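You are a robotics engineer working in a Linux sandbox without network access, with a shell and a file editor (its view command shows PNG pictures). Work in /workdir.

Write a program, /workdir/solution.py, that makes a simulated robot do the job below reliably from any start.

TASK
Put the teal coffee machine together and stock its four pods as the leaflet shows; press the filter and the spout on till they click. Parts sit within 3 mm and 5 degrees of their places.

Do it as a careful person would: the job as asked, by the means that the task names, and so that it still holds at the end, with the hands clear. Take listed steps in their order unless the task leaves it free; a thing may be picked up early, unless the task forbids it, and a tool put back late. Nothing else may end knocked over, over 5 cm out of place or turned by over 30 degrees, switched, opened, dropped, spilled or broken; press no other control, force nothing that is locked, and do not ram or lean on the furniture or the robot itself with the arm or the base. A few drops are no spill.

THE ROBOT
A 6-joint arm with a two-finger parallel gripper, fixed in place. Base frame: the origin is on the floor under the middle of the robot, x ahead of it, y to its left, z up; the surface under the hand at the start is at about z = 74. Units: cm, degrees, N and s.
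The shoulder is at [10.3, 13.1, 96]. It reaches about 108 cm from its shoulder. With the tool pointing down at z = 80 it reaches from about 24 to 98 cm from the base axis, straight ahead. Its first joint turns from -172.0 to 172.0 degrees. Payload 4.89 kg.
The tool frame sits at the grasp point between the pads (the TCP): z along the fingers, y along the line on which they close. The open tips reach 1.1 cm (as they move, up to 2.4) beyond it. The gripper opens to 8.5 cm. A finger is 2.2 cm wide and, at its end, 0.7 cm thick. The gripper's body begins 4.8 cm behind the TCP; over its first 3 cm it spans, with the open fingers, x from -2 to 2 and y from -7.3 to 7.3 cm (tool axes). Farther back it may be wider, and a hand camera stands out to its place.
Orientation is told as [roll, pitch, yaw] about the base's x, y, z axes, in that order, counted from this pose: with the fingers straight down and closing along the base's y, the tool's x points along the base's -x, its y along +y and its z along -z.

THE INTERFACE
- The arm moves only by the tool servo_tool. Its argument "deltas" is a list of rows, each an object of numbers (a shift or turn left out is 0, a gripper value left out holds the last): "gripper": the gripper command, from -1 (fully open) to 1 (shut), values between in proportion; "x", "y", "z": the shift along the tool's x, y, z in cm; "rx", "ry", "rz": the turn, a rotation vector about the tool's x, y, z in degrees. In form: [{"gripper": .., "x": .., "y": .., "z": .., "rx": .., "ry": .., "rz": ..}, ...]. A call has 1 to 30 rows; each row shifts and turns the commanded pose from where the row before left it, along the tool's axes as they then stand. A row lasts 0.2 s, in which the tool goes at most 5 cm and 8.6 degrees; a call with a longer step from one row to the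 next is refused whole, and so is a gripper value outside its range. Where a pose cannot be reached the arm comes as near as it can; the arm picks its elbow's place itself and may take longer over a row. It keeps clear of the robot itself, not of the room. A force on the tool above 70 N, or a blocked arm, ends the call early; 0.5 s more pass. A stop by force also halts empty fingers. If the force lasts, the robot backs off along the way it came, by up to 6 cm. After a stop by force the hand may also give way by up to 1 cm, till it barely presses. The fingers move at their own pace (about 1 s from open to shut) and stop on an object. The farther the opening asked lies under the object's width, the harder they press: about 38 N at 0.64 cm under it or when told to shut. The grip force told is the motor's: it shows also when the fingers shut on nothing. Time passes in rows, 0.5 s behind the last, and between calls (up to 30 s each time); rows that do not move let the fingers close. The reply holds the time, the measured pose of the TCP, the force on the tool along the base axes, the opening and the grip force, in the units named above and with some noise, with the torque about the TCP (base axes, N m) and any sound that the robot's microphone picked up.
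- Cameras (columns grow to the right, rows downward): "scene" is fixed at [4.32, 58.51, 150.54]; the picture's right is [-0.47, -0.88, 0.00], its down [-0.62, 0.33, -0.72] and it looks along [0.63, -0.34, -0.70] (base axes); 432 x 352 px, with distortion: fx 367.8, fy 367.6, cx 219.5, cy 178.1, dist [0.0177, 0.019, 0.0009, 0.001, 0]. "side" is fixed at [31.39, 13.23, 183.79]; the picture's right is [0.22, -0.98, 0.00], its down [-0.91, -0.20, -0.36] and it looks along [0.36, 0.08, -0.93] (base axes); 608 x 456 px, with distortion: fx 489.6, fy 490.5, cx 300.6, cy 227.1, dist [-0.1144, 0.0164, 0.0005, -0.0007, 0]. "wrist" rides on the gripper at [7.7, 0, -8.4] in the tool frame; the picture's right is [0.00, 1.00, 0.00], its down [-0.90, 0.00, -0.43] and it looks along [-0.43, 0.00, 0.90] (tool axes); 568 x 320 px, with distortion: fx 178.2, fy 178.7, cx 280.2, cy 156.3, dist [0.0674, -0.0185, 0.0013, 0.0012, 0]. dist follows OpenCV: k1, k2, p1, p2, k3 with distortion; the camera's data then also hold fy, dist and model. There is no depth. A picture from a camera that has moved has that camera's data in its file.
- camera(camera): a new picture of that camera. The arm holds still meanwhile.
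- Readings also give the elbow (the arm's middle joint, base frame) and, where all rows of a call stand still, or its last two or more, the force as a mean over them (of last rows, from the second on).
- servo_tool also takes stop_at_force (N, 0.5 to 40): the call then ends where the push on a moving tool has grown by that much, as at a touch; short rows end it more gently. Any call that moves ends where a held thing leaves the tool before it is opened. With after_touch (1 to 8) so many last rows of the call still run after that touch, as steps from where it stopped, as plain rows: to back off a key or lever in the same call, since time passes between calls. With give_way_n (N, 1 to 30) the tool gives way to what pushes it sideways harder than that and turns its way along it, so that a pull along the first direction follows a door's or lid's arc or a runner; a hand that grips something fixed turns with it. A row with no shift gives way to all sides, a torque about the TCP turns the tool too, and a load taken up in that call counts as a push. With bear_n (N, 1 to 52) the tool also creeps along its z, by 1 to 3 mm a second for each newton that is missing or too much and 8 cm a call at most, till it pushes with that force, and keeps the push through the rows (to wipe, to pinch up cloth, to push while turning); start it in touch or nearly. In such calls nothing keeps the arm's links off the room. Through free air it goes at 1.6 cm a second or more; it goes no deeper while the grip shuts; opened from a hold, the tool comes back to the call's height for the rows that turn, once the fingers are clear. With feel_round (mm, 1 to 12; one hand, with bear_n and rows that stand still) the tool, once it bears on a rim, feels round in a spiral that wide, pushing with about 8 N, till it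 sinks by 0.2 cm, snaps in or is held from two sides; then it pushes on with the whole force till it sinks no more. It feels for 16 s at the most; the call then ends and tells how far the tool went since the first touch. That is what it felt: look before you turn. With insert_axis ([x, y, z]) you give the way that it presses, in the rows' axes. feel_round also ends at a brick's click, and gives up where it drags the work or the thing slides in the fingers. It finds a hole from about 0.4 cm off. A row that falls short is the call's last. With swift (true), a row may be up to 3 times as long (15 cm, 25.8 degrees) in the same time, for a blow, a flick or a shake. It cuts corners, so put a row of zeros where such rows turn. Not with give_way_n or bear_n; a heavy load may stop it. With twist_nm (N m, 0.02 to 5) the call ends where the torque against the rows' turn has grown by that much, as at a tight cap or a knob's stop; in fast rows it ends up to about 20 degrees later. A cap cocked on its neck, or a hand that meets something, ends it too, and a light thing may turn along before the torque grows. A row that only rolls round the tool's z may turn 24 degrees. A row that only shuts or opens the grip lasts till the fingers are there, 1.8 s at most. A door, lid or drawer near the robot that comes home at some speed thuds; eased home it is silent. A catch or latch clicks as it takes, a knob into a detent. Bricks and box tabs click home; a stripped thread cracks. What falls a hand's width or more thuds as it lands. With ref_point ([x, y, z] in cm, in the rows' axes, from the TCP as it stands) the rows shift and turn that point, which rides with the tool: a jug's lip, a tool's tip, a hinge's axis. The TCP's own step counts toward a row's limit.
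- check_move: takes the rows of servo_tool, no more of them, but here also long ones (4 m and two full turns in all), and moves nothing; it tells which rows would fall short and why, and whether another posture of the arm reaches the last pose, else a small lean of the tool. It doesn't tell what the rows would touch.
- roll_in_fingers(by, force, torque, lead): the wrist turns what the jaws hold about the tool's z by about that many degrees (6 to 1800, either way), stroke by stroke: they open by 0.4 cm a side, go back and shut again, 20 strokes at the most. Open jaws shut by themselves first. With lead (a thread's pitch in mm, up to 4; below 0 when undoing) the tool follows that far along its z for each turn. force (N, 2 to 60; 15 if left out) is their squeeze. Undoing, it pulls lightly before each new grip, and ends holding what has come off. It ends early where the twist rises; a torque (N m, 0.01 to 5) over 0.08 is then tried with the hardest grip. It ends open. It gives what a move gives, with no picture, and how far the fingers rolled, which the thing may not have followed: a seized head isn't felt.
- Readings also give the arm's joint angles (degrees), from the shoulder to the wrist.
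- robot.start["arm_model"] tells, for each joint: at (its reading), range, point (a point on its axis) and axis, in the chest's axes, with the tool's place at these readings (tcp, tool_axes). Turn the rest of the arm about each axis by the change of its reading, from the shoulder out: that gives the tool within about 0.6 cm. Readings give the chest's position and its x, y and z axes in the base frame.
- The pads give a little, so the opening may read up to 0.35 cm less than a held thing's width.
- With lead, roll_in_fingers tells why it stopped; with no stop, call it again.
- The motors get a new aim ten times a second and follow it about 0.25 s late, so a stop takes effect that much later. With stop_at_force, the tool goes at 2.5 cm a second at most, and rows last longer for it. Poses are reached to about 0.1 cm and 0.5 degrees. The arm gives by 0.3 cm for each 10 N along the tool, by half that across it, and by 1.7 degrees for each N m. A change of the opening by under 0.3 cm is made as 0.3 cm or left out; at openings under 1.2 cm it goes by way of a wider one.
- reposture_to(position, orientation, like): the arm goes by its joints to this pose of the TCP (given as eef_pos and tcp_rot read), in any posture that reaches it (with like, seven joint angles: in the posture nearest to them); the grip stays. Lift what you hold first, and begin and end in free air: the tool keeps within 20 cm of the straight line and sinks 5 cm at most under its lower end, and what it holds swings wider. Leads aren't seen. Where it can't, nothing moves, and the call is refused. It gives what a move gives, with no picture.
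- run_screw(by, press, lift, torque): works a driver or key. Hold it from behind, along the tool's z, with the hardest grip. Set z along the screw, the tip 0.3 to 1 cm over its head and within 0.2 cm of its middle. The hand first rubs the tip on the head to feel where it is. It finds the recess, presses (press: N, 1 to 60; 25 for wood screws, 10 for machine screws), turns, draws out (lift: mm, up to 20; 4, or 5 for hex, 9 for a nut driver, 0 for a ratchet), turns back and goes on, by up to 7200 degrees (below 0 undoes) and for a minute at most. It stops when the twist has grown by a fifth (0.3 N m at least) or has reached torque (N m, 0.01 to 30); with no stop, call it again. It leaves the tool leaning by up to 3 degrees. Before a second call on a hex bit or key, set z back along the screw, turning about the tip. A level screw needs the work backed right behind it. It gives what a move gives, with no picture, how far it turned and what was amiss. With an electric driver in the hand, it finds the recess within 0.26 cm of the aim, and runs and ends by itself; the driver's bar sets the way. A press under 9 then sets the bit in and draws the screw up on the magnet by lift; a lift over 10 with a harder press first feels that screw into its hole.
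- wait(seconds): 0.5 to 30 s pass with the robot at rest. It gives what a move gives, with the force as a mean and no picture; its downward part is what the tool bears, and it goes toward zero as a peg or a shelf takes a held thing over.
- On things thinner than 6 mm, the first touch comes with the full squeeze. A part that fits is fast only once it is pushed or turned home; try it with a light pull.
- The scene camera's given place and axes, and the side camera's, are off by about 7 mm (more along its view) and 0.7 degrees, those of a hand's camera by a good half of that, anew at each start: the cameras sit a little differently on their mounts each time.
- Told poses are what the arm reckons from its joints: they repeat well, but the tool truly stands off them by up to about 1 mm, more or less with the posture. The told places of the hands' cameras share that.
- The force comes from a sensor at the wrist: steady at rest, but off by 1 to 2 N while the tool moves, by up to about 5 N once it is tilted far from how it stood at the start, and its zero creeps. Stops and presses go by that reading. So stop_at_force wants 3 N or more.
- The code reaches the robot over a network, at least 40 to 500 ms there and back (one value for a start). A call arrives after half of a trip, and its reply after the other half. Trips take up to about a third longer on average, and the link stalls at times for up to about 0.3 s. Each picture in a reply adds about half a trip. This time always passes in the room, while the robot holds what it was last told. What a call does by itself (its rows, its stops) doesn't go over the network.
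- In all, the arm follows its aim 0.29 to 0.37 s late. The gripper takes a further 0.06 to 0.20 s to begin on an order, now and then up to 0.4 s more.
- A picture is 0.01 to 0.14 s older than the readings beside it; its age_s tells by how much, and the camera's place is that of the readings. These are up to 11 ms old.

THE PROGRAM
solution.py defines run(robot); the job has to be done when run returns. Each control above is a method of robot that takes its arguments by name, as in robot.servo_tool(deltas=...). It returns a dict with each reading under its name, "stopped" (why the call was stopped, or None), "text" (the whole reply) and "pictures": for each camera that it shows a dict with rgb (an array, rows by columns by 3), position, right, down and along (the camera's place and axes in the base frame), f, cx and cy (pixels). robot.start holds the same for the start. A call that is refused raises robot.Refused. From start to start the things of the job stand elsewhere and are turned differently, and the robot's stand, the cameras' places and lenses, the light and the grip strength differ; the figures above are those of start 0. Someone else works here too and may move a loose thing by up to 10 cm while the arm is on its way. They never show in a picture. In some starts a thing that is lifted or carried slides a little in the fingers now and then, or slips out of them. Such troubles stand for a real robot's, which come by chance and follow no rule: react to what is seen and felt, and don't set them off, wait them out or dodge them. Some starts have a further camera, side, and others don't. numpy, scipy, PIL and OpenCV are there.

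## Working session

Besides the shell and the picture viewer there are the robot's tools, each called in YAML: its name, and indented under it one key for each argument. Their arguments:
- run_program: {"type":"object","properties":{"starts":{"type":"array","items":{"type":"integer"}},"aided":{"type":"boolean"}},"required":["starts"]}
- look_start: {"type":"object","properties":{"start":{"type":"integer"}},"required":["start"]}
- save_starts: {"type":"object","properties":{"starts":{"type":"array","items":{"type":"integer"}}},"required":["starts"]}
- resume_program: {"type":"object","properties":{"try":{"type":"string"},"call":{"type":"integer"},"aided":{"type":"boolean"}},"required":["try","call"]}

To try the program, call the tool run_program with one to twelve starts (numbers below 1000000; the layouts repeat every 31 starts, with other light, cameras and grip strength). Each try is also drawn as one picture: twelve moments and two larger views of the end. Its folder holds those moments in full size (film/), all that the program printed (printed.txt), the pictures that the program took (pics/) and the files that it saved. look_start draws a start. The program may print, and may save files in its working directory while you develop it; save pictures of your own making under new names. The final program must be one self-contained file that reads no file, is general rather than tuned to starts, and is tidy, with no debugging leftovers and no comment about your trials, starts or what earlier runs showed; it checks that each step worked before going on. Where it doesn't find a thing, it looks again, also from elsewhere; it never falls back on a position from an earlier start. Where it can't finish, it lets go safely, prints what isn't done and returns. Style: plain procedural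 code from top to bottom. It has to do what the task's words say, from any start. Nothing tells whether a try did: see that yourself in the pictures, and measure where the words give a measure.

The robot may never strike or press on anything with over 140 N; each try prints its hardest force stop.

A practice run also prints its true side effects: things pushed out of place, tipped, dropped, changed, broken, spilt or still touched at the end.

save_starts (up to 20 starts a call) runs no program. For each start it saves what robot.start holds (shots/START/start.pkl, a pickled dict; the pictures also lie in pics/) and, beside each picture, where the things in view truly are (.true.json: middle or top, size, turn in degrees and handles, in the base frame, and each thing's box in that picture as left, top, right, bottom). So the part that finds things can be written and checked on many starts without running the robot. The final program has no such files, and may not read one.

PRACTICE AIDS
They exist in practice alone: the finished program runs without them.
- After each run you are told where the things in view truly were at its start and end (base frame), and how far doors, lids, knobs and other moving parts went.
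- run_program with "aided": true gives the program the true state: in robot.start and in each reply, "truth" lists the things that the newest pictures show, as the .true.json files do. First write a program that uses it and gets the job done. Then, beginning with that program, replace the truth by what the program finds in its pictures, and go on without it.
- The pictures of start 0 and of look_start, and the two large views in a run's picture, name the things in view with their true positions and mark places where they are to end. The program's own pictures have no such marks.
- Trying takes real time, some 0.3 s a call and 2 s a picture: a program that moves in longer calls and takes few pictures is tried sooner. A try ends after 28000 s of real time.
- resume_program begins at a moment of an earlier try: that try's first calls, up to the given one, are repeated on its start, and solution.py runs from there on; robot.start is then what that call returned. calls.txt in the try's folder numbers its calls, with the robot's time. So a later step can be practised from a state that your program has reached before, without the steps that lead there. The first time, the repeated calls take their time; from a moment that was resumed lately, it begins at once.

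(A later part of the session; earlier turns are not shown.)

run_program:
  starts: [328,329,330,331,332,333,334,335,336,337,338,339]
  aided: true

```text
start 328: the program ran to its end; ended at 1177 s after 443 calls; force stops 0; side effects: none; picture: runs/016_start328/film.png
truly, at the start (base frame, cm): teal coffee machine middle [69.0, 14.4, 82.5], turned 23.0 degrees; drip tray middle [53.6, 30.5, 75.5], turned -45.0 degrees; red float middle [65.0, 38.0, 75.8], turned -23.0 degrees; cup grid middle [44.0, 41.9, 75.2], turned -41.0 degrees; grey pod box middle [55.9, 56.6, 78.4], turned -45.0 degrees; grey box lid middle [61.9, 50.6, 75.5], turned -45.0 degrees; frother jug middle [48.8, 49.5, 78.1], turned -45.0 degrees; frother whisk middle [33.9, 43.6, 77.1], turned 79.0 degrees; round frother lid middle [68.1, 45.0, 75.6], turned -45.0 degrees; clear water tank middle [113.7, -2.3, 81.4], turned -55.0 degrees; black tank lid middle [103.5, -9.4, 75.5], turned -55.0 degrees; brew unit middle [105.5, 10.8, 77.7], turned 113.0 degrees; teal machine hood middle [95.8, 2.9, 76.9], turned -55.0 degrees; gold coffee pod middle [98.5, -4.6, 75.8], turned 41.0 degrees; purple coffee pod middle [86.2, -0.1, 75.8], turned -55.0 degrees; green coffee pod middle [96.7, -15.0, 75.8], turned -55.0 degrees
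truly, at the end (base frame, cm): teal coffee machine middle [69.0, 14.4, 82.5], turned 24.0 degrees; drip tray middle [80.8, 12.1, 77.3], turned 23.0 degrees; red float middle [80.8, 12.1, 78.0], turned -2.0 degrees; cup grid middle [80.9, 12.2, 78.6], turned 24.0 degrees; grey pod box middle [57.2, 16.0, 80.2], turned -156.0 degrees; grey box lid middle [57.3, 16.0, 84.7], turned 24.0 degrees; frother jug middle [72.0, 8.9, 79.9], turned -96.0 degrees; frother whisk middle [72.1, 8.9, 79.7], turned 43.0 degrees; round frother lid middle [72.0, 8.9, 84.3], turned 54.0 degrees; clear water tank middle [66.2, 19.7, 83.2], turned -157.0 degrees; black tank lid middle [66.2, 19.8, 90.7], turned -157.0 degrees; brew unit middle [75.8, 24.0, 89.8], turned 23.0 degrees; teal machine hood middle [75.8, 24.0, 92.7], turned 23.0 degrees; gold coffee pod middle [59.5, 6.4, 77.6], turned -41.0 degrees; purple coffee pod middle [64.1, 8.4, 77.6], turned 134.0 degrees; green coffee pod middle [61.5, 1.9, 77.6], turned -166.0 degrees
The machine is put together and stocked.

start 329: the program ran to its end; ended at 1160 s after 453 calls; force stops 0; side effects: none; picture: runs/016_start329/film.png
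truly, at the start (base frame, cm): teal coffee machine middle [71.0, 31.8, 82.5], turned 34.0 degrees; drip tray middle [49.3, 41.7, 75.5], turned -47.0 degrees; red float middle [47.5, 52.5, 75.8], turned -73.0 degrees; cup grid middle [38.2, 53.7, 75.2], turned -47.0 degrees; grey pod box middle [52.6, 67.6, 78.4], turned -47.0 degrees; grey box lid middle [58.3, 61.4, 75.5], turned -47.0 degrees; frother jug middle [45.2, 60.8, 78.1], turned -47.0 degrees; frother whisk middle [52.8, 54.1, 77.5], turned -22.0 degrees; round frother lid middle [64.4, 55.7, 75.6], turned -47.0 degrees; clear water tank middle [107.8, 11.0, 81.4], turned -45.0 degrees; black tank lid middle [99.0, 2.1, 75.5], turned -45.0 degrees; brew unit middle [96.2, 23.3, 77.7], turned -45.0 degrees; teal machine hood middle [89.3, 12.9, 76.9], turned -45.0 degrees; gold coffee pod middle [92.1, -5.0, 75.8], turned -9.0 degrees; purple coffee pod middle [93.8, 6.3, 75.8], turned -42.0 degrees; green coffee pod middle [102.0, -4.1, 75.4], turned -41.0 degrees
truly, at the end (base frame, cm): teal coffee machine middle [71.0, 31.8, 82.5], turned 34.0 degrees; drip tray middle [83.1, 31.6, 77.3], turned 34.0 degrees; red float middle [83.1, 31.5, 78.0], turned -24.0 degrees; cup grid middle [83.1, 31.6, 78.6], turned 34.0 degrees; grey pod box middle [59.1, 31.2, 80.2], turned 34.0 degrees; grey box lid middle [59.1, 31.1, 84.7], turned 34.0 degrees; frother jug middle [74.8, 26.9, 79.9], turned -87.0 degrees; frother whisk middle [74.8, 26.9, 79.7], turned -63.0 degrees; round frother lid middle [74.9, 26.8, 84.3], turned 62.0 degrees; clear water tank middle [67.3, 36.5, 83.2], turned -146.0 degrees; black tank lid middle [67.3, 36.4, 90.7], turned -146.0 degrees; brew unit middle [76.0, 42.3,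 89.8], turned -146.0 degrees; teal machine hood middle [76.0, 42.4, 92.7], turned -146.0 degrees; gold coffee pod middle [63.0, 22.2, 77.6], turned 26.0 degrees; purple coffee pod middle [67.2, 25.0, 77.6], turned -24.0 degrees; green coffee pod middle [65.8, 18.0, 77.6], turned -21.0 degrees
The machine is put together and stocked.

start 330: the program ran to its end; ended at 2 s after 1 calls; force stops 0; side effects: none; picture: runs/016_start330/film.png
truly, at the start (base frame, cm): teal coffee machine middle [68.3, 28.0, 82.5], turned -48.0 degrees; drip tray middle [46.5, 37.6, 75.5], turned -45.0 degrees; red float middle [49.4, 53.9, 75.8], turned 148.0 degrees; cup grid middle [35.0, 49.1, 75.2], turned -45.0 degrees; grey pod box middle [40.5, 42.6, 78.4], turned -48.0 degrees; grey box lid middle [54.8, 57.6, 75.5], turned -45.0 degrees; frother jug middle [41.7, 56.6, 78.1], turned -45.0 degrees; frother whisk middle [30.7, 54.5, 77.1], turned 24.0 degrees; round frother lid middle [61.0, 52.1, 75.6], turned -45.0 degrees; clear water tank middle [106.8, 9.6, 81.4], turned -47.0 degrees; black tank lid middle [97.8, 3.1, 75.5], turned -143.0 degrees; brew unit middle [95.6, 22.5, 77.7], turned -47.0 degrees; teal machine hood middle [88.3, 12.3, 76.9], turned -47.0 degrees; gold coffee pod middle [87.4, -0.8, 75.8], turned -47.0 degrees; purple coffee pod middle [79.2, 8.1, 75.8], turned -47.0 degrees; green coffee pod middle [91.5, -5.3, 75.8], turned -47.0 degrees
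truly, at the end (base frame, cm): teal coffee machine middle [68.3, 28.0, 82.5], turned -48.0 degrees; drip tray middle [46.5, 37.6, 75.5], turned -45.0 degrees; red float middle [49.4, 53.9, 75.8], turned 148.0 degrees; cup grid middle [35.0, 49.1, 75.2], turned -45.0 degrees; grey pod box middle [40.5, 42.6, 78.4], turned -48.0 degrees; grey box lid middle [54.8, 57.6, 75.5], turned -45.0 degrees; frother jug middle [41.7, 56.6, 78.1], turned -45.0 degrees; frother whisk middle [30.7, 54.5, 77.1], turned 24.0 degrees; round frother lid middle [61.0, 52.1, 75.6], turned -45.0 degrees; clear water tank middle [106.8, 9.6, 81.4], turned -47.0 degrees; black tank lid middle [97.8, 3.1, 75.5], turned -143.0 degrees; brew unit middle [95.6, 22.5, 77.7], turned -47.0 degrees; teal machine hood middle [88.3, 12.3, 76.9], turned -47.0 degrees; gold coffee pod middle [87.4, -0.8, 75.8], turned -47.0 degrees; purple coffee pod middle [79.2, 8.1, 75.8], turned -47.0 degrees; green coffee pod middle [91.5, -5.3, 75.8], turned -47.0 degrees
Giving up: the machine and its leaflet were not both found
Not done: drip tray, jug, pod box, float, whisk, cup grid, round lid, box lid, tank, filter, tank lid, brew unit, hood, spout, red pod, green pod, purple pod, gold pod

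start 331: the program ran to its end; ended at 1439 s after 505 calls; force stops 0; side effects: none; picture: runs/016_start331/film.png
truly, at the start (base frame, cm): teal coffee machine middle [67.9, 27.3, 82.5], turned -43.0 degrees; drip tray middle [46.5, 37.6, 75.5], turned -45.0 degrees; red float middle [44.7, 44.4, 75.8], turned 118.0 degrees; cup grid middle [37.8, 48.4, 75.2], turned -34.0 degrees; grey pod box middle [48.8, 63.6, 78.4], turned -45.0 degrees; grey box lid middle [54.8, 57.6, 75.5], turned -45.0 degrees; frother jug middle [41.7, 56.6, 78.1], turned -45.0 degrees; frother whisk middle [47.4, 50.9, 77.5], turned -45.0 degrees; round frother lid middle [61.0, 52.1, 75.6], turned -45.0 degrees; clear water tank middle [103.8, 6.9, 81.4], turned -48.0 degrees; black tank lid middle [94.6, -1.6, 75.5], turned -48.0 degrees; brew unit middle [92.4, 18.6, 77.7], turned -88.0 degrees; teal machine hood middle [85.4, 9.7, 76.9], turned -48.0 degrees; gold coffee pod middle [87.4, 1.3, 75.8], turned 52.0 degrees; purple coffee pod middle [76.2, 5.5, 75.8], turned -48.0 degrees; green coffee pod middle [88.5, -7.9, 75.8], turned -48.0 degrees
truly, at the end (base frame, cm): teal coffee machine middle [67.9, 27.3, 82.5], turned -43.0 degrees; drip tray middle [70.6, 15.6, 77.3], turned -43.0 degrees; red float middle [70.6, 15.6, 78.0], turned 75.0 degrees; cup grid middle [70.6, 15.6, 78.6], turned -43.0 degrees; grey pod box middle [64.8, 38.9, 80.2], turned -43.0 degrees; grey box lid middle [64.7, 38.9, 84.7], turned -43.0 degrees; frother jug middle [64.0, 22.5, 79.9], turned -163.0 degrees; frother whisk middle [64.0, 22.5, 79.7], turned -13.0 degrees; round frother lid middle [64.0, 22.5, 84.3], turned -88.0 degrees; clear water tank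 middle [71.6, 32.0, 83.2], turned -43.0 degrees; black tank lid middle [71.6, 32.0, 90.7], turned 137.0 degrees; brew unit middle [79.3, 24.9, 89.8], turned -43.0 degrees; teal machine hood middle [79.4, 24.9, 92.7], turned -43.0 degrees; gold coffee pod middle [56.9, 32.9, 77.6], turned 9.0 degrees; purple coffee pod middle [60.5, 29.6, 77.6], turned 179.0 degrees; green coffee pod middle [53.3, 29.3, 77.6], turned -91.0 degrees
red pod: the red pod does not sit right; trying again
The machine is put together and stocked.

start 332: the program ran to its end; ended at 1346 s after 490 calls; force stops 0; side effects: none; picture: runs/016_start332/film.png
truly, at the start (base frame, cm): teal coffee machine middle [78.3, 29.5, 82.5], turned -43.0 degrees; drip tray middle [55.0, 39.0, 75.5], turned 53.0 degrees; red float middle [49.4, 65.8, 75.4], turned -64.0 degrees; cup grid middle [43.5, 45.6, 75.3], turned -40.0 degrees; grey pod box middle [55.9, 63.6, 78.4], turned -45.0 degrees; grey box lid middle [61.9, 57.6, 75.5], turned -45.0 degrees; frother jug middle [49.5, 55.3, 78.1], turned -45.0 degrees; frother whisk middle [51.5, 48.2, 77.5], turned -38.0 degrees; round frother lid middle [68.1, 52.1, 75.6], turned -45.0 degrees; clear water tank middle [114.4, 5.0, 81.4], turned -53.0 degrees; black tank lid middle [104.4, -2.4, 75.5], turned -53.0 degrees; brew unit middle [104.7, 19.0, 77.7], turned -53.0 degrees; teal machine hood middle [96.4, 9.7, 76.9], turned -53.0 degrees; gold coffee pod middle [94.0, -3.3, 75.8], turned -53.0 degrees; purple coffee pod middle [86.8, 6.5, 75.8], turned -53.0 degrees; green coffee pod middle [97.7, -8.2, 75.8], turned -53.0 degrees
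truly, at the end (base frame, cm): teal coffee machine middle [78.3, 29.5, 82.5], turned -43.0 degrees; drip tray middle [81.0, 17.7, 77.3], turned 137.0 degrees; red float middle [81.1, 17.8, 78.0], turned -17.0 degrees; cup grid middle [81.0, 17.8, 78.6], turned -43.0 degrees; grey pod box middle [75.2, 41.0, 80.2], turned -43.0 degrees; grey box lid middle [75.2, 40.9, 84.7], turned -43.0 degrees; frother jug middle [74.4, 24.6, 79.9], turned -160.0 degrees; frother whisk middle [74.4, 24.5, 79.7], turned 101.0 degrees; round frother lid middle [74.4, 24.6, 84.3], turned -88.0 degrees; clear water tank middle [82.1, 34.1, 83.2], turned -43.0 degrees; black tank lid middle [82.0, 34.1, 90.7], turned -43.0 degrees; brew unit middle [89.7, 27.0, 89.8], turned -44.0 degrees; teal machine hood middle [89.8, 27.0, 92.7], turned -43.0 degrees; gold coffee pod middle [67.3, 35.0, 77.6], turned -96.0 degrees; purple coffee pod middle [71.0, 31.7, 77.6], turned 173.0 degrees; green coffee pod middle [63.9, 31.5, 77.6], turned 68.0 degrees
tank lid: the tank lid is no longer where it was; trying again
The machine is put together and stocked.

start 333: the program ran to its end; ended at 1448 s after 491 calls; force stops 0; side effects: none; picture: runs/016_start333/film.png
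truly, at the start (base frame, cm): teal coffee machine middle [69.5, 22.2, 82.5], turned -46.0 degrees; drip tray middle [42.7, 33.9, 75.5], turned -146.0 degrees; red float middle [38.8, 44.0, 75.8], turned -136.0 degrees; cup grid middle [31.9, 44.6, 75.2], turned -46.0 degrees; grey pod box middle [46.0, 58.8, 78.4], turned -46.0 degrees; grey box lid middle [50.1, 50.4, 75.5], turned 139.0 degrees; frother jug middle [38.8, 51.9, 78.1], turned -46.0 degrees; frother whisk middle [45.3, 42.2, 77.5], turned -131.0 degrees; round frother lid middle [58.0, 47.0, 75.6], turned -46.0 degrees; clear water tank middle [104.3, 0.4, 81.4], turned -45.0 degrees; black tank lid middle [95.5, -8.5, 75.5], turned -45.0 degrees; brew unit middle [92.6, 12.7, 77.7], turned -45.0 degrees; teal machine hood middle [85.8, 2.3, 76.9], turned -45.0 degrees; gold coffee pod middle [85.4, -10.8, 75.8], turned -45.0 degrees; purple coffee pod middle [93.1, -1.5, 75.8], turned 27.0 degrees; green coffee pod middle [89.7, -15.1, 75.8], turned -45.0 degrees
truly, at the end (base frame, cm): teal coffee machine middle [69.5, 22.2, 82.5], turned -46.0 degrees; drip tray middle [71.6, 10.3, 77.3], turned 134.0 degrees; red float middle [71.6, 10.4, 78.0], turned -78.0 degrees; cup grid middle [71.6, 10.3, 78.6], turned -46.0 degrees; grey pod box middle [66.9, 33.9, 80.2], turned -46.0 degrees; grey box lid middle [66.9, 33.9, 84.7], turned 134.0 degrees; frother jug middle [65.5, 17.6, 79.9], turned -171.0 degrees; frother whisk middle [65.4, 17.6, 79.7], turned -177.0 degrees; round frother lid middle [65.5, 17.6, 84.3], turned -17.0 degrees; clear water tank middle [73.5, 26.7, 83.2], turned 134.0 degrees; black tank lid middle [73.4, 26.7, 90.7], turned 134.0 degrees; brew unit middle [80.9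, 19.2, 89.8], turned 134.0 degrees; teal machine hood middle [80.8, 19.1, 92.7], turned -46.0 degrees; gold coffee pod middle [58.7, 28.4, 77.6], turned -91.0 degrees; purple coffee pod middle [62.3, 24.9, 77.6], turned -34.0 degrees; green coffee pod middle [55.2, 24.9, 77.6], turned -91.0 degrees
tank: there is no way to the place of the tank; trying again
The machine is put together and stocked.

start 334: the program ran to its end; ended at 1093 s after 435 calls; force stops 0; side effects: none; picture: runs/016_start334/film.png
truly, at the start (base frame, cm): teal coffee machine middle [63.1, -11.7, 82.5], turned 180.0 degrees; drip tray middle [55.1, 18.0, 75.5], turned -157.0 degrees; red float middle [47.7, 23.4, 75.4], turned -174.0 degrees; cup grid middle [54.5, 30.0, 75.2], turned -90.0 degrees; grey pod box middle [74.5, 30.5, 78.4], turned -90.0 degrees; grey box lid middle [74.5, 22.0, 75.5], turned -90.0 degrees; frother jug middle [64.5, 30.5, 78.1], turned -90.0 degrees; frother whisk middle [62.9, 20.7, 77.5], turned -168.0 degrees; round frother lid middle [75.0, 13.7, 75.6], turned -90.0 degrees; clear water tank middle [73.8, -45.4, 81.4], turned -146.0 degrees; black tank lid middle [63.7, -48.0, 75.6], turned -8.0 degrees; brew unit middle [74.5, -31.5, 77.7], turned -90.0 degrees; teal machine hood middle [62.3, -34.0, 76.9], turned -90.0 degrees; gold coffee pod middle [52.7, -43.0, 75.8], turned -90.0 degrees; purple coffee pod middle [51.5, -32.8, 75.8], turned 18.0 degrees; green coffee pod middle [52.7, -49.1, 75.8], turned -90.0 degrees
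truly, at the end (base frame, cm): teal coffee machine middle [63.1, -11.7, 82.5], turned 180.0 degrees; drip tray middle [53.1, -4.9, 77.3], turned 180.0 degrees; red float middle [53.1, -4.9, 78.0], turned -24.0 degrees; cup grid middle [53.1, -4.8, 78.6], turned 180.0 degrees; grey pod box middle [73.2, -17.9, 80.2], turned 0.0 degrees; grey box lid middle [73.2, -17.9, 84.7], turned 180.0 degrees; frother jug middle [62.6, -5.5, 79.9], turned -104.0 degrees; frother whisk middle [62.6, -5.4, 79.7], turned 12.0 degrees; round frother lid middle [62.7, -5.5, 84.3], turned 90.0 degrees; clear water tank middle [63.6, -17.8, 83.2], turned 180.0 degrees; black tank lid middle [63.5, -17.7, 90.7], turned 0.0 degrees; brew unit middle [53.0, -17.7, 89.8], turned 0.0 degrees; teal machine hood middle [53.0, -17.6, 92.7], turned 0.0 degrees; gold coffee pod middle [74.9, -8.3, 77.6], turned 15.0 degrees; purple coffee pod middle [70.0, -8.3, 77.6], turned 107.0 degrees; green coffee pod middle [75.0, -3.3, 77.6], turned 14.0 degrees
The machine is put together and stocked.

start 335: the program ran to its end; ended at 1334 s after 477 calls; force stops 0; side effects: none; picture: runs/016_start335/film.png
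truly, at the start (base frame, cm): teal coffee machine middle [69.7, 29.0, 82.5], turned -38.0 degrees; drip tray middle [42.6, 40.0, 75.5], turned 41.0 degrees; red float middle [55.8, 59.8, 75.8], turned -35.0 degrees; cup grid middle [35.0, 49.1, 75.2], turned -45.0 degrees; grey pod box middle [48.8, 63.6, 78.4], turned -45.0 degrees; grey box lid middle [51.2, 54.6, 75.5], turned -51.0 degrees; frother jug middle [41.7, 56.6, 78.1], turned -45.0 degrees; frother whisk middle [45.3, 48.5, 77.5], turned 88.0 degrees; round frother lid middle [61.0, 52.1, 75.6], turned -45.0 degrees; clear water tank middle [105.9, 5.0, 81.4], turned -40.0 degrees; black tank lid middle [95.1, -2.7, 75.5], turned 76.0 degrees; brew unit middle [93.3, 16.4, 77.7], turned -40.0 degrees; teal machine hood middle [87.3, 5.5, 76.9], turned -40.0 degrees; gold coffee pod middle [88.0, -7.7, 75.8], turned -40.0 degrees; purple coffee pod middle [78.7, 0.2, 75.8], turned -40.0 degrees; green coffee pod middle [92.5, -13.4, 75.8], turned 12.0 degrees
truly, at the end (base frame, cm): teal coffee machine middle [69.7, 28.9, 82.5], turned -38.0 degrees; drip tray middle [73.4, 17.5, 77.3], turned -38.0 degrees; red float middle [73.4, 17.5, 78.0], turned -28.0 degrees; cup grid middle [73.4, 17.5, 78.6], turned -38.0 degrees; grey pod box middle [65.5, 40.1, 80.2], turned -38.0 degrees; grey box lid middle [65.6, 40.1, 84.7], turned -38.0 degrees; frother jug middle [66.2, 23.7, 79.9], turned -158.0 degrees; round frother lid middle [66.2, 23.6, 84.3], turned 127.0 degrees; clear water tank middle [73.0, 34.0, 83.2], turned -38.0 degrees; black tank lid middle [73.1, 34.0, 90.7], turned 142.0 degrees; brew unit middle [81.3, 27.5, 89.8], turned -38.0 degrees; teal machine hood middle [81.2,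 27.5, 92.7], turned -38.0 degrees; gold coffee pod middle [58.2, 33.4, 77.6], turned -78.0 degrees; purple coffee pod middle [62.1, 30.5, 77.6], turned 87.0 degrees; green coffee pod middle [55.0, 29.6, 77.6], turned 55.0 degrees; red coffee pod middle [58.9, 26.5, 77.6], turned -4.0 degrees
tank lid: the fingers did not close on the tank lid; trying again
The machine is put together and stocked.

start 336: the program ran to its end; ended at 1566 s after 530 calls; force stops 0; side effects: none; picture: runs/016_start336/film.png
truly, at the start (base frame, cm): teal coffee machine middle [65.6, 24.5, 82.5], turned -40.0 degrees; drip tray middle [40.8, 36.6, 75.5], turned -44.0 degrees; red float middle [31.6, 39.3, 75.8], turned 79.0 degrees; cup grid middle [35.8, 43.5, 75.2], turned 47.0 degrees; grey pod box middle [42.6, 62.7, 78.4], turned -44.0 degrees; grey box lid middle [48.7, 56.8, 75.5], turned -44.0 degrees; frother jug middle [35.7, 55.5, 78.1], turned -44.0 degrees; frother whisk middle [40.2, 48.8, 77.5], turned -106.0 degrees; round frother lid middle [55.0, 51.4, 75.6], turned -44.0 degrees; clear water tank middle [100.8, 3.9, 81.4], turned -45.0 degrees; black tank lid middle [91.9, -5.0, 75.5], turned -45.0 degrees; brew unit middle [89.0, 13.6, 77.7], turned -48.0 degrees; teal machine hood middle [82.2, 5.9, 76.9], turned -45.0 degrees; gold coffee pod middle [89.5, -16.9, 75.4], turned -174.0 degrees; purple coffee pod middle [73.2, 1.3, 75.8], turned -45.0 degrees; green coffee pod middle [108.0, 2.0, 75.4], turned 44.0 degrees
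truly, at the end (base frame, cm): teal coffee machine middle [65.6, 24.5, 82.5], turned -40.0 degrees; drip tray middle [68.9, 12.9, 77.3], turned -40.0 degrees; red float middle [69.0, 12.9, 78.0], turned 100.0 degrees; cup grid middle [69.0, 12.9, 78.6], turned 140.0 degrees; grey pod box middle [61.8, 35.7, 80.2], turned -40.0 degrees; grey box lid middle [61.8, 35.8, 84.7], turned -39.0 degrees; frother jug middle [62.1, 19.4, 79.9], turned -160.0 degrees; frother whisk middle [62.2, 19.4, 79.7], turned -146.0 degrees; round frother lid middle [62.1, 19.4, 84.3], turned -9.0 degrees; clear water tank middle [69.1, 29.4, 83.2], turned 141.0 degrees; black tank lid middle [69.1, 29.3, 90.7], turned 141.0 degrees; brew unit middle [77.2, 22.7, 89.8], turned -39.0 degrees; teal machine hood middle [77.2, 22.8, 92.7], turned -40.0 degrees; gold coffee pod middle [54.2, 29.4, 77.6], turned 146.0 degrees; purple coffee pod middle [58.1, 26.2, 77.6], turned -175.0 degrees; green coffee pod middle [51.0, 25.5, 77.6], turned 155.0 degrees
box lid: the box lid slipped out of the fingers; trying again
tank lid: the tank lid slipped out of the fingers; trying again
hood: the hood slipped out of the fingers; trying again
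red pod: the red pod slipped out of the fingers; trying again
The machine is put together and stocked.

start 337: the program ran to its end; ended at 1334 s after 488 calls; force stops 0; side effects: none; picture: runs/016_start337/film.png
truly, at the start (base frame, cm): teal coffee machine middle [54.7, -36.0, 82.5], turned -171.0 degrees; drip tray middle [46.5, -9.4, 75.5], turned -95.0 degrees; red float middle [57.6, 1.3, 75.8], turned 162.0 degrees; cup grid middle [47.9, 6.8, 75.2], turned -95.0 degrees; grey pod box middle [67.9, 5.6, 78.4], turned -95.0 degrees; grey box lid middle [67.1, -2.9, 75.5], turned -95.0 degrees; frother jug middle [57.9, 6.5, 78.1], turned -95.0 degrees; frother whisk middle [50.8, -0.4, 77.5], turned -124.0 degrees; round frother lid middle [66.9, -11.2, 75.6], turned -95.0 degrees; clear water tank middle [69.0, -73.5, 81.4], turned -90.0 degrees; black tank lid middle [57.0, -69.2, 75.5], turned 89.0 degrees; brew unit middle [69.5, -56.5, 77.7], turned -90.0 degrees; teal machine hood middle [57.3, -59.0, 76.9], turned -90.0 degrees; gold coffee pod middle [61.0, -75.6, 75.8], turned 178.0 degrees; purple coffee pod middle [47.7, -55.9, 75.8], turned -90.0 degrees; green coffee pod middle [47.7, -74.1, 75.8], turned -90.0 degrees
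truly, at the end (base frame, cm): teal coffee machine middle [54.7, -35.9, 82.5], turned -171.0 degrees; drip tray middle [43.7, -30.7, 77.3], turned -171.0 degrees; red float middle [43.6, -30.8, 78.0], turned 140.0 degrees; cup grid middle [43.8, -30.7, 78.6], turned -171.0 degrees; grey pod box middle [65.7, -40.4, 80.2], turned -171.0 degrees; grey box lid middle [65.6, -40.3, 84.7], turned -171.0 degrees; frother jug middle [53.2, -29.8, 79.9], turned 94.0 degrees; frother whisk middle [53.3, -29.8, 79.7], turned -144.0 degrees; round frother lid middle [53.1, -29.8, 84.3], turned -56.0 degrees; clear water tank middle [56.2, -41.8, 83.2], turned 9.0 degrees; black tank lid middle [56.2, -41.8, 90.7], turned -170.0 degrees; brew unit middle [45.8, -43.3, 89.8], turned -171.0 degrees; teal machine hood middle [45.8, -43.3, 92.7], turned -171.0 degrees; gold coffee pod middle [66.0, -30.6, 77.6], turned 82.0 degrees; purple coffee pod middle [60.9, -31.3, 77.6], turned 144.0 degrees; green coffee pod middle [65.2, -25.7, 77.6], turned 24.0 degrees
spout: the spout slipped out of the fingers; trying again
The machine is put together and stocked.

start 338: the program ran to its end; ended at 217 s after 92 calls; force stops 0; side effects: none; picture: runs/016_start338/film.png
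truly, at the start (base frame, cm): teal coffee machine middle [54.9, -39.9, 82.5], turned -168.0 degrees; drip tray middle [47.8, -16.9, 75.5], turned -89.0 degrees; red float middle [69.1, 6.1, 75.4], turned -162.0 degrees; cup grid middle [46.2, -4.4, 75.2], turned -8.0 degrees; grey pod box middle [67.5, 0.3, 78.4], turned -89.0 degrees; grey box lid middle [67.7, -8.2, 75.5], turned -89.0 degrees; frother jug middle [57.6, -3.2, 78.1], turned -179.0 degrees; frother whisk middle [58.0, -11.9, 77.5], turned -88.0 degrees; round frother lid middle [68.3, -16.5, 75.6], turned -89.0 degrees; clear water tank middle [69.3, -76.1, 81.4], turned 65.0 degrees; black tank lid middle [56.9, -79.0, 75.5], turned -93.0 degrees; brew unit middle [70.8, -62.8, 77.7], turned -93.0 degrees; teal machine hood middle [58.5, -64.6, 76.9], turned -93.0 degrees; gold coffee pod middle [47.4, -74.1, 75.8], turned 81.0 degrees; purple coffee pod middle [49.2, -59.8, 75.8], turned -125.0 degrees; green coffee pod middle [48.8, -80.2, 75.8], turned -93.0 degrees
truly, at the end (base frame, cm): teal coffee machine middle [54.9, -39.9, 82.5], turned -168.0 degrees; drip tray middle [47.8, -16.9, 75.5], turned -89.0 degrees; red float middle [69.1, 6.1, 75.4], turned -162.0 degrees; cup grid middle [46.2, -4.4, 75.2], turned -8.0 degrees; grey pod box middle [67.5, 0.3, 78.4], turned -89.0 degrees; grey box lid middle [67.7, -8.2, 75.5], turned -89.0 degrees; frother jug middle [57.6, -3.2, 78.1], turned -179.0 degrees; frother whisk middle [58.0, -11.9, 77.5], turned -88.0 degrees; round frother lid middle [68.3, -16.5, 75.6], turned -89.0 degrees; clear water tank middle [69.3, -76.1, 81.4], turned 65.0 degrees; black tank lid middle [56.9, -79.0, 75.5], turned -93.0 degrees; brew unit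 middle [70.8, -62.8, 77.7], turned -93.0 degrees; teal machine hood middle [58.5, -64.6, 76.9], turned -93.0 degrees; gold coffee pod middle [47.4, -74.1, 75.8], turned 81.0 degrees; purple coffee pod middle [49.2, -59.8, 75.8], turned -125.0 degrees; green coffee pod middle [48.8, -80.2, 75.8], turned -93.0 degrees
Giving up: the float was not found
Not done: drip tray, jug, pod box, float, whisk, cup grid, round lid, box lid, tank, filter, tank lid, brew unit, hood, spout, red pod, green pod, purple pod, gold pod

start 339: the program ran to its end; ended at 1372 s after 521 calls; force stops 0; side effects: none; picture: runs/016_start339/film.png
truly, at the start (base frame, cm): teal coffee machine middle [67.3, 19.1, 82.5], turned -44.0 degrees; drip tray middle [46.5, 30.5, 75.5], turned -45.0 degrees; red float middle [37.8, 29.6, 75.4], turned -69.0 degrees; cup grid middle [35.0, 42.1, 75.2], turned -45.0 degrees; grey pod box middle [48.8, 56.6, 78.4], turned -45.0 degrees; grey box lid middle [54.8, 50.6, 75.5], turned -45.0 degrees; frother jug middle [41.7, 49.5, 78.1], turned -45.0 degrees; frother whisk middle [39.5, 36.8, 77.5], turned 34.0 degrees; round frother lid middle [61.0, 45.0, 75.6], turned -45.0 degrees; clear water tank middle [104.3, 0.4, 81.4], turned -45.0 degrees; black tank lid middle [95.5, -8.5, 75.5], turned -45.0 degrees; brew unit middle [92.5, 11.5, 77.7], turned 39.0 degrees; teal machine hood middle [84.5, 4.1, 76.9], turned -39.0 degrees; gold coffee pod middle [100.3, 5.7, 75.8], turned 112.0 degrees; purple coffee pod middle [76.8, -2.2, 75.8], turned -45.0 degrees; green coffee pod middle [96.2, -17.0, 75.4], turned 133.0 degrees
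truly, at the end (base frame, cm): teal coffee machine middle [67.3, 19.1, 82.5], turned -44.0 degrees; drip tray middle [69.9, 7.3, 77.3], turned 136.0 degrees; red float middle [69.9, 7.3, 78.0], turned -98.0 degrees; cup grid middle [69.9, 7.3, 78.6], turned -44.0 degrees; grey pod box middle [64.1, 30.6, 80.2], turned -44.0 degrees; grey box lid middle [64.1, 30.6, 84.7], turned -44.0 degrees; frother jug middle [63.3, 14.2, 79.9], turned -165.0 degrees; frother whisk middle [63.3, 14.2, 79.7], turned -8.0 degrees; round frother lid middle [63.3, 14.2, 84.3], turned -88.0 degrees; clear water tank middle [71.0, 23.7, 83.2], turned -44.0 degrees; black tank lid middle [71.0, 23.7, 90.7], turned 137.0 degrees; brew unit middle [78.6, 16.6, 89.8], turned -43.0 degrees; teal machine hood middle [78.7, 16.6, 92.7], turned -44.0 degrees; gold coffee pod middle [56.3, 24.7, 77.6], turned 151.0 degrees; purple coffee pod middle [59.9, 21.3, 77.6], turned -178.0 degrees; green coffee pod middle [52.8, 21.1, 77.6], turned -61.0 degrees
drip tray: the drip tray is no longer where it was; trying again
gold pod: the gold pod does not go in; trying again
The machine is put together and stocked.
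```

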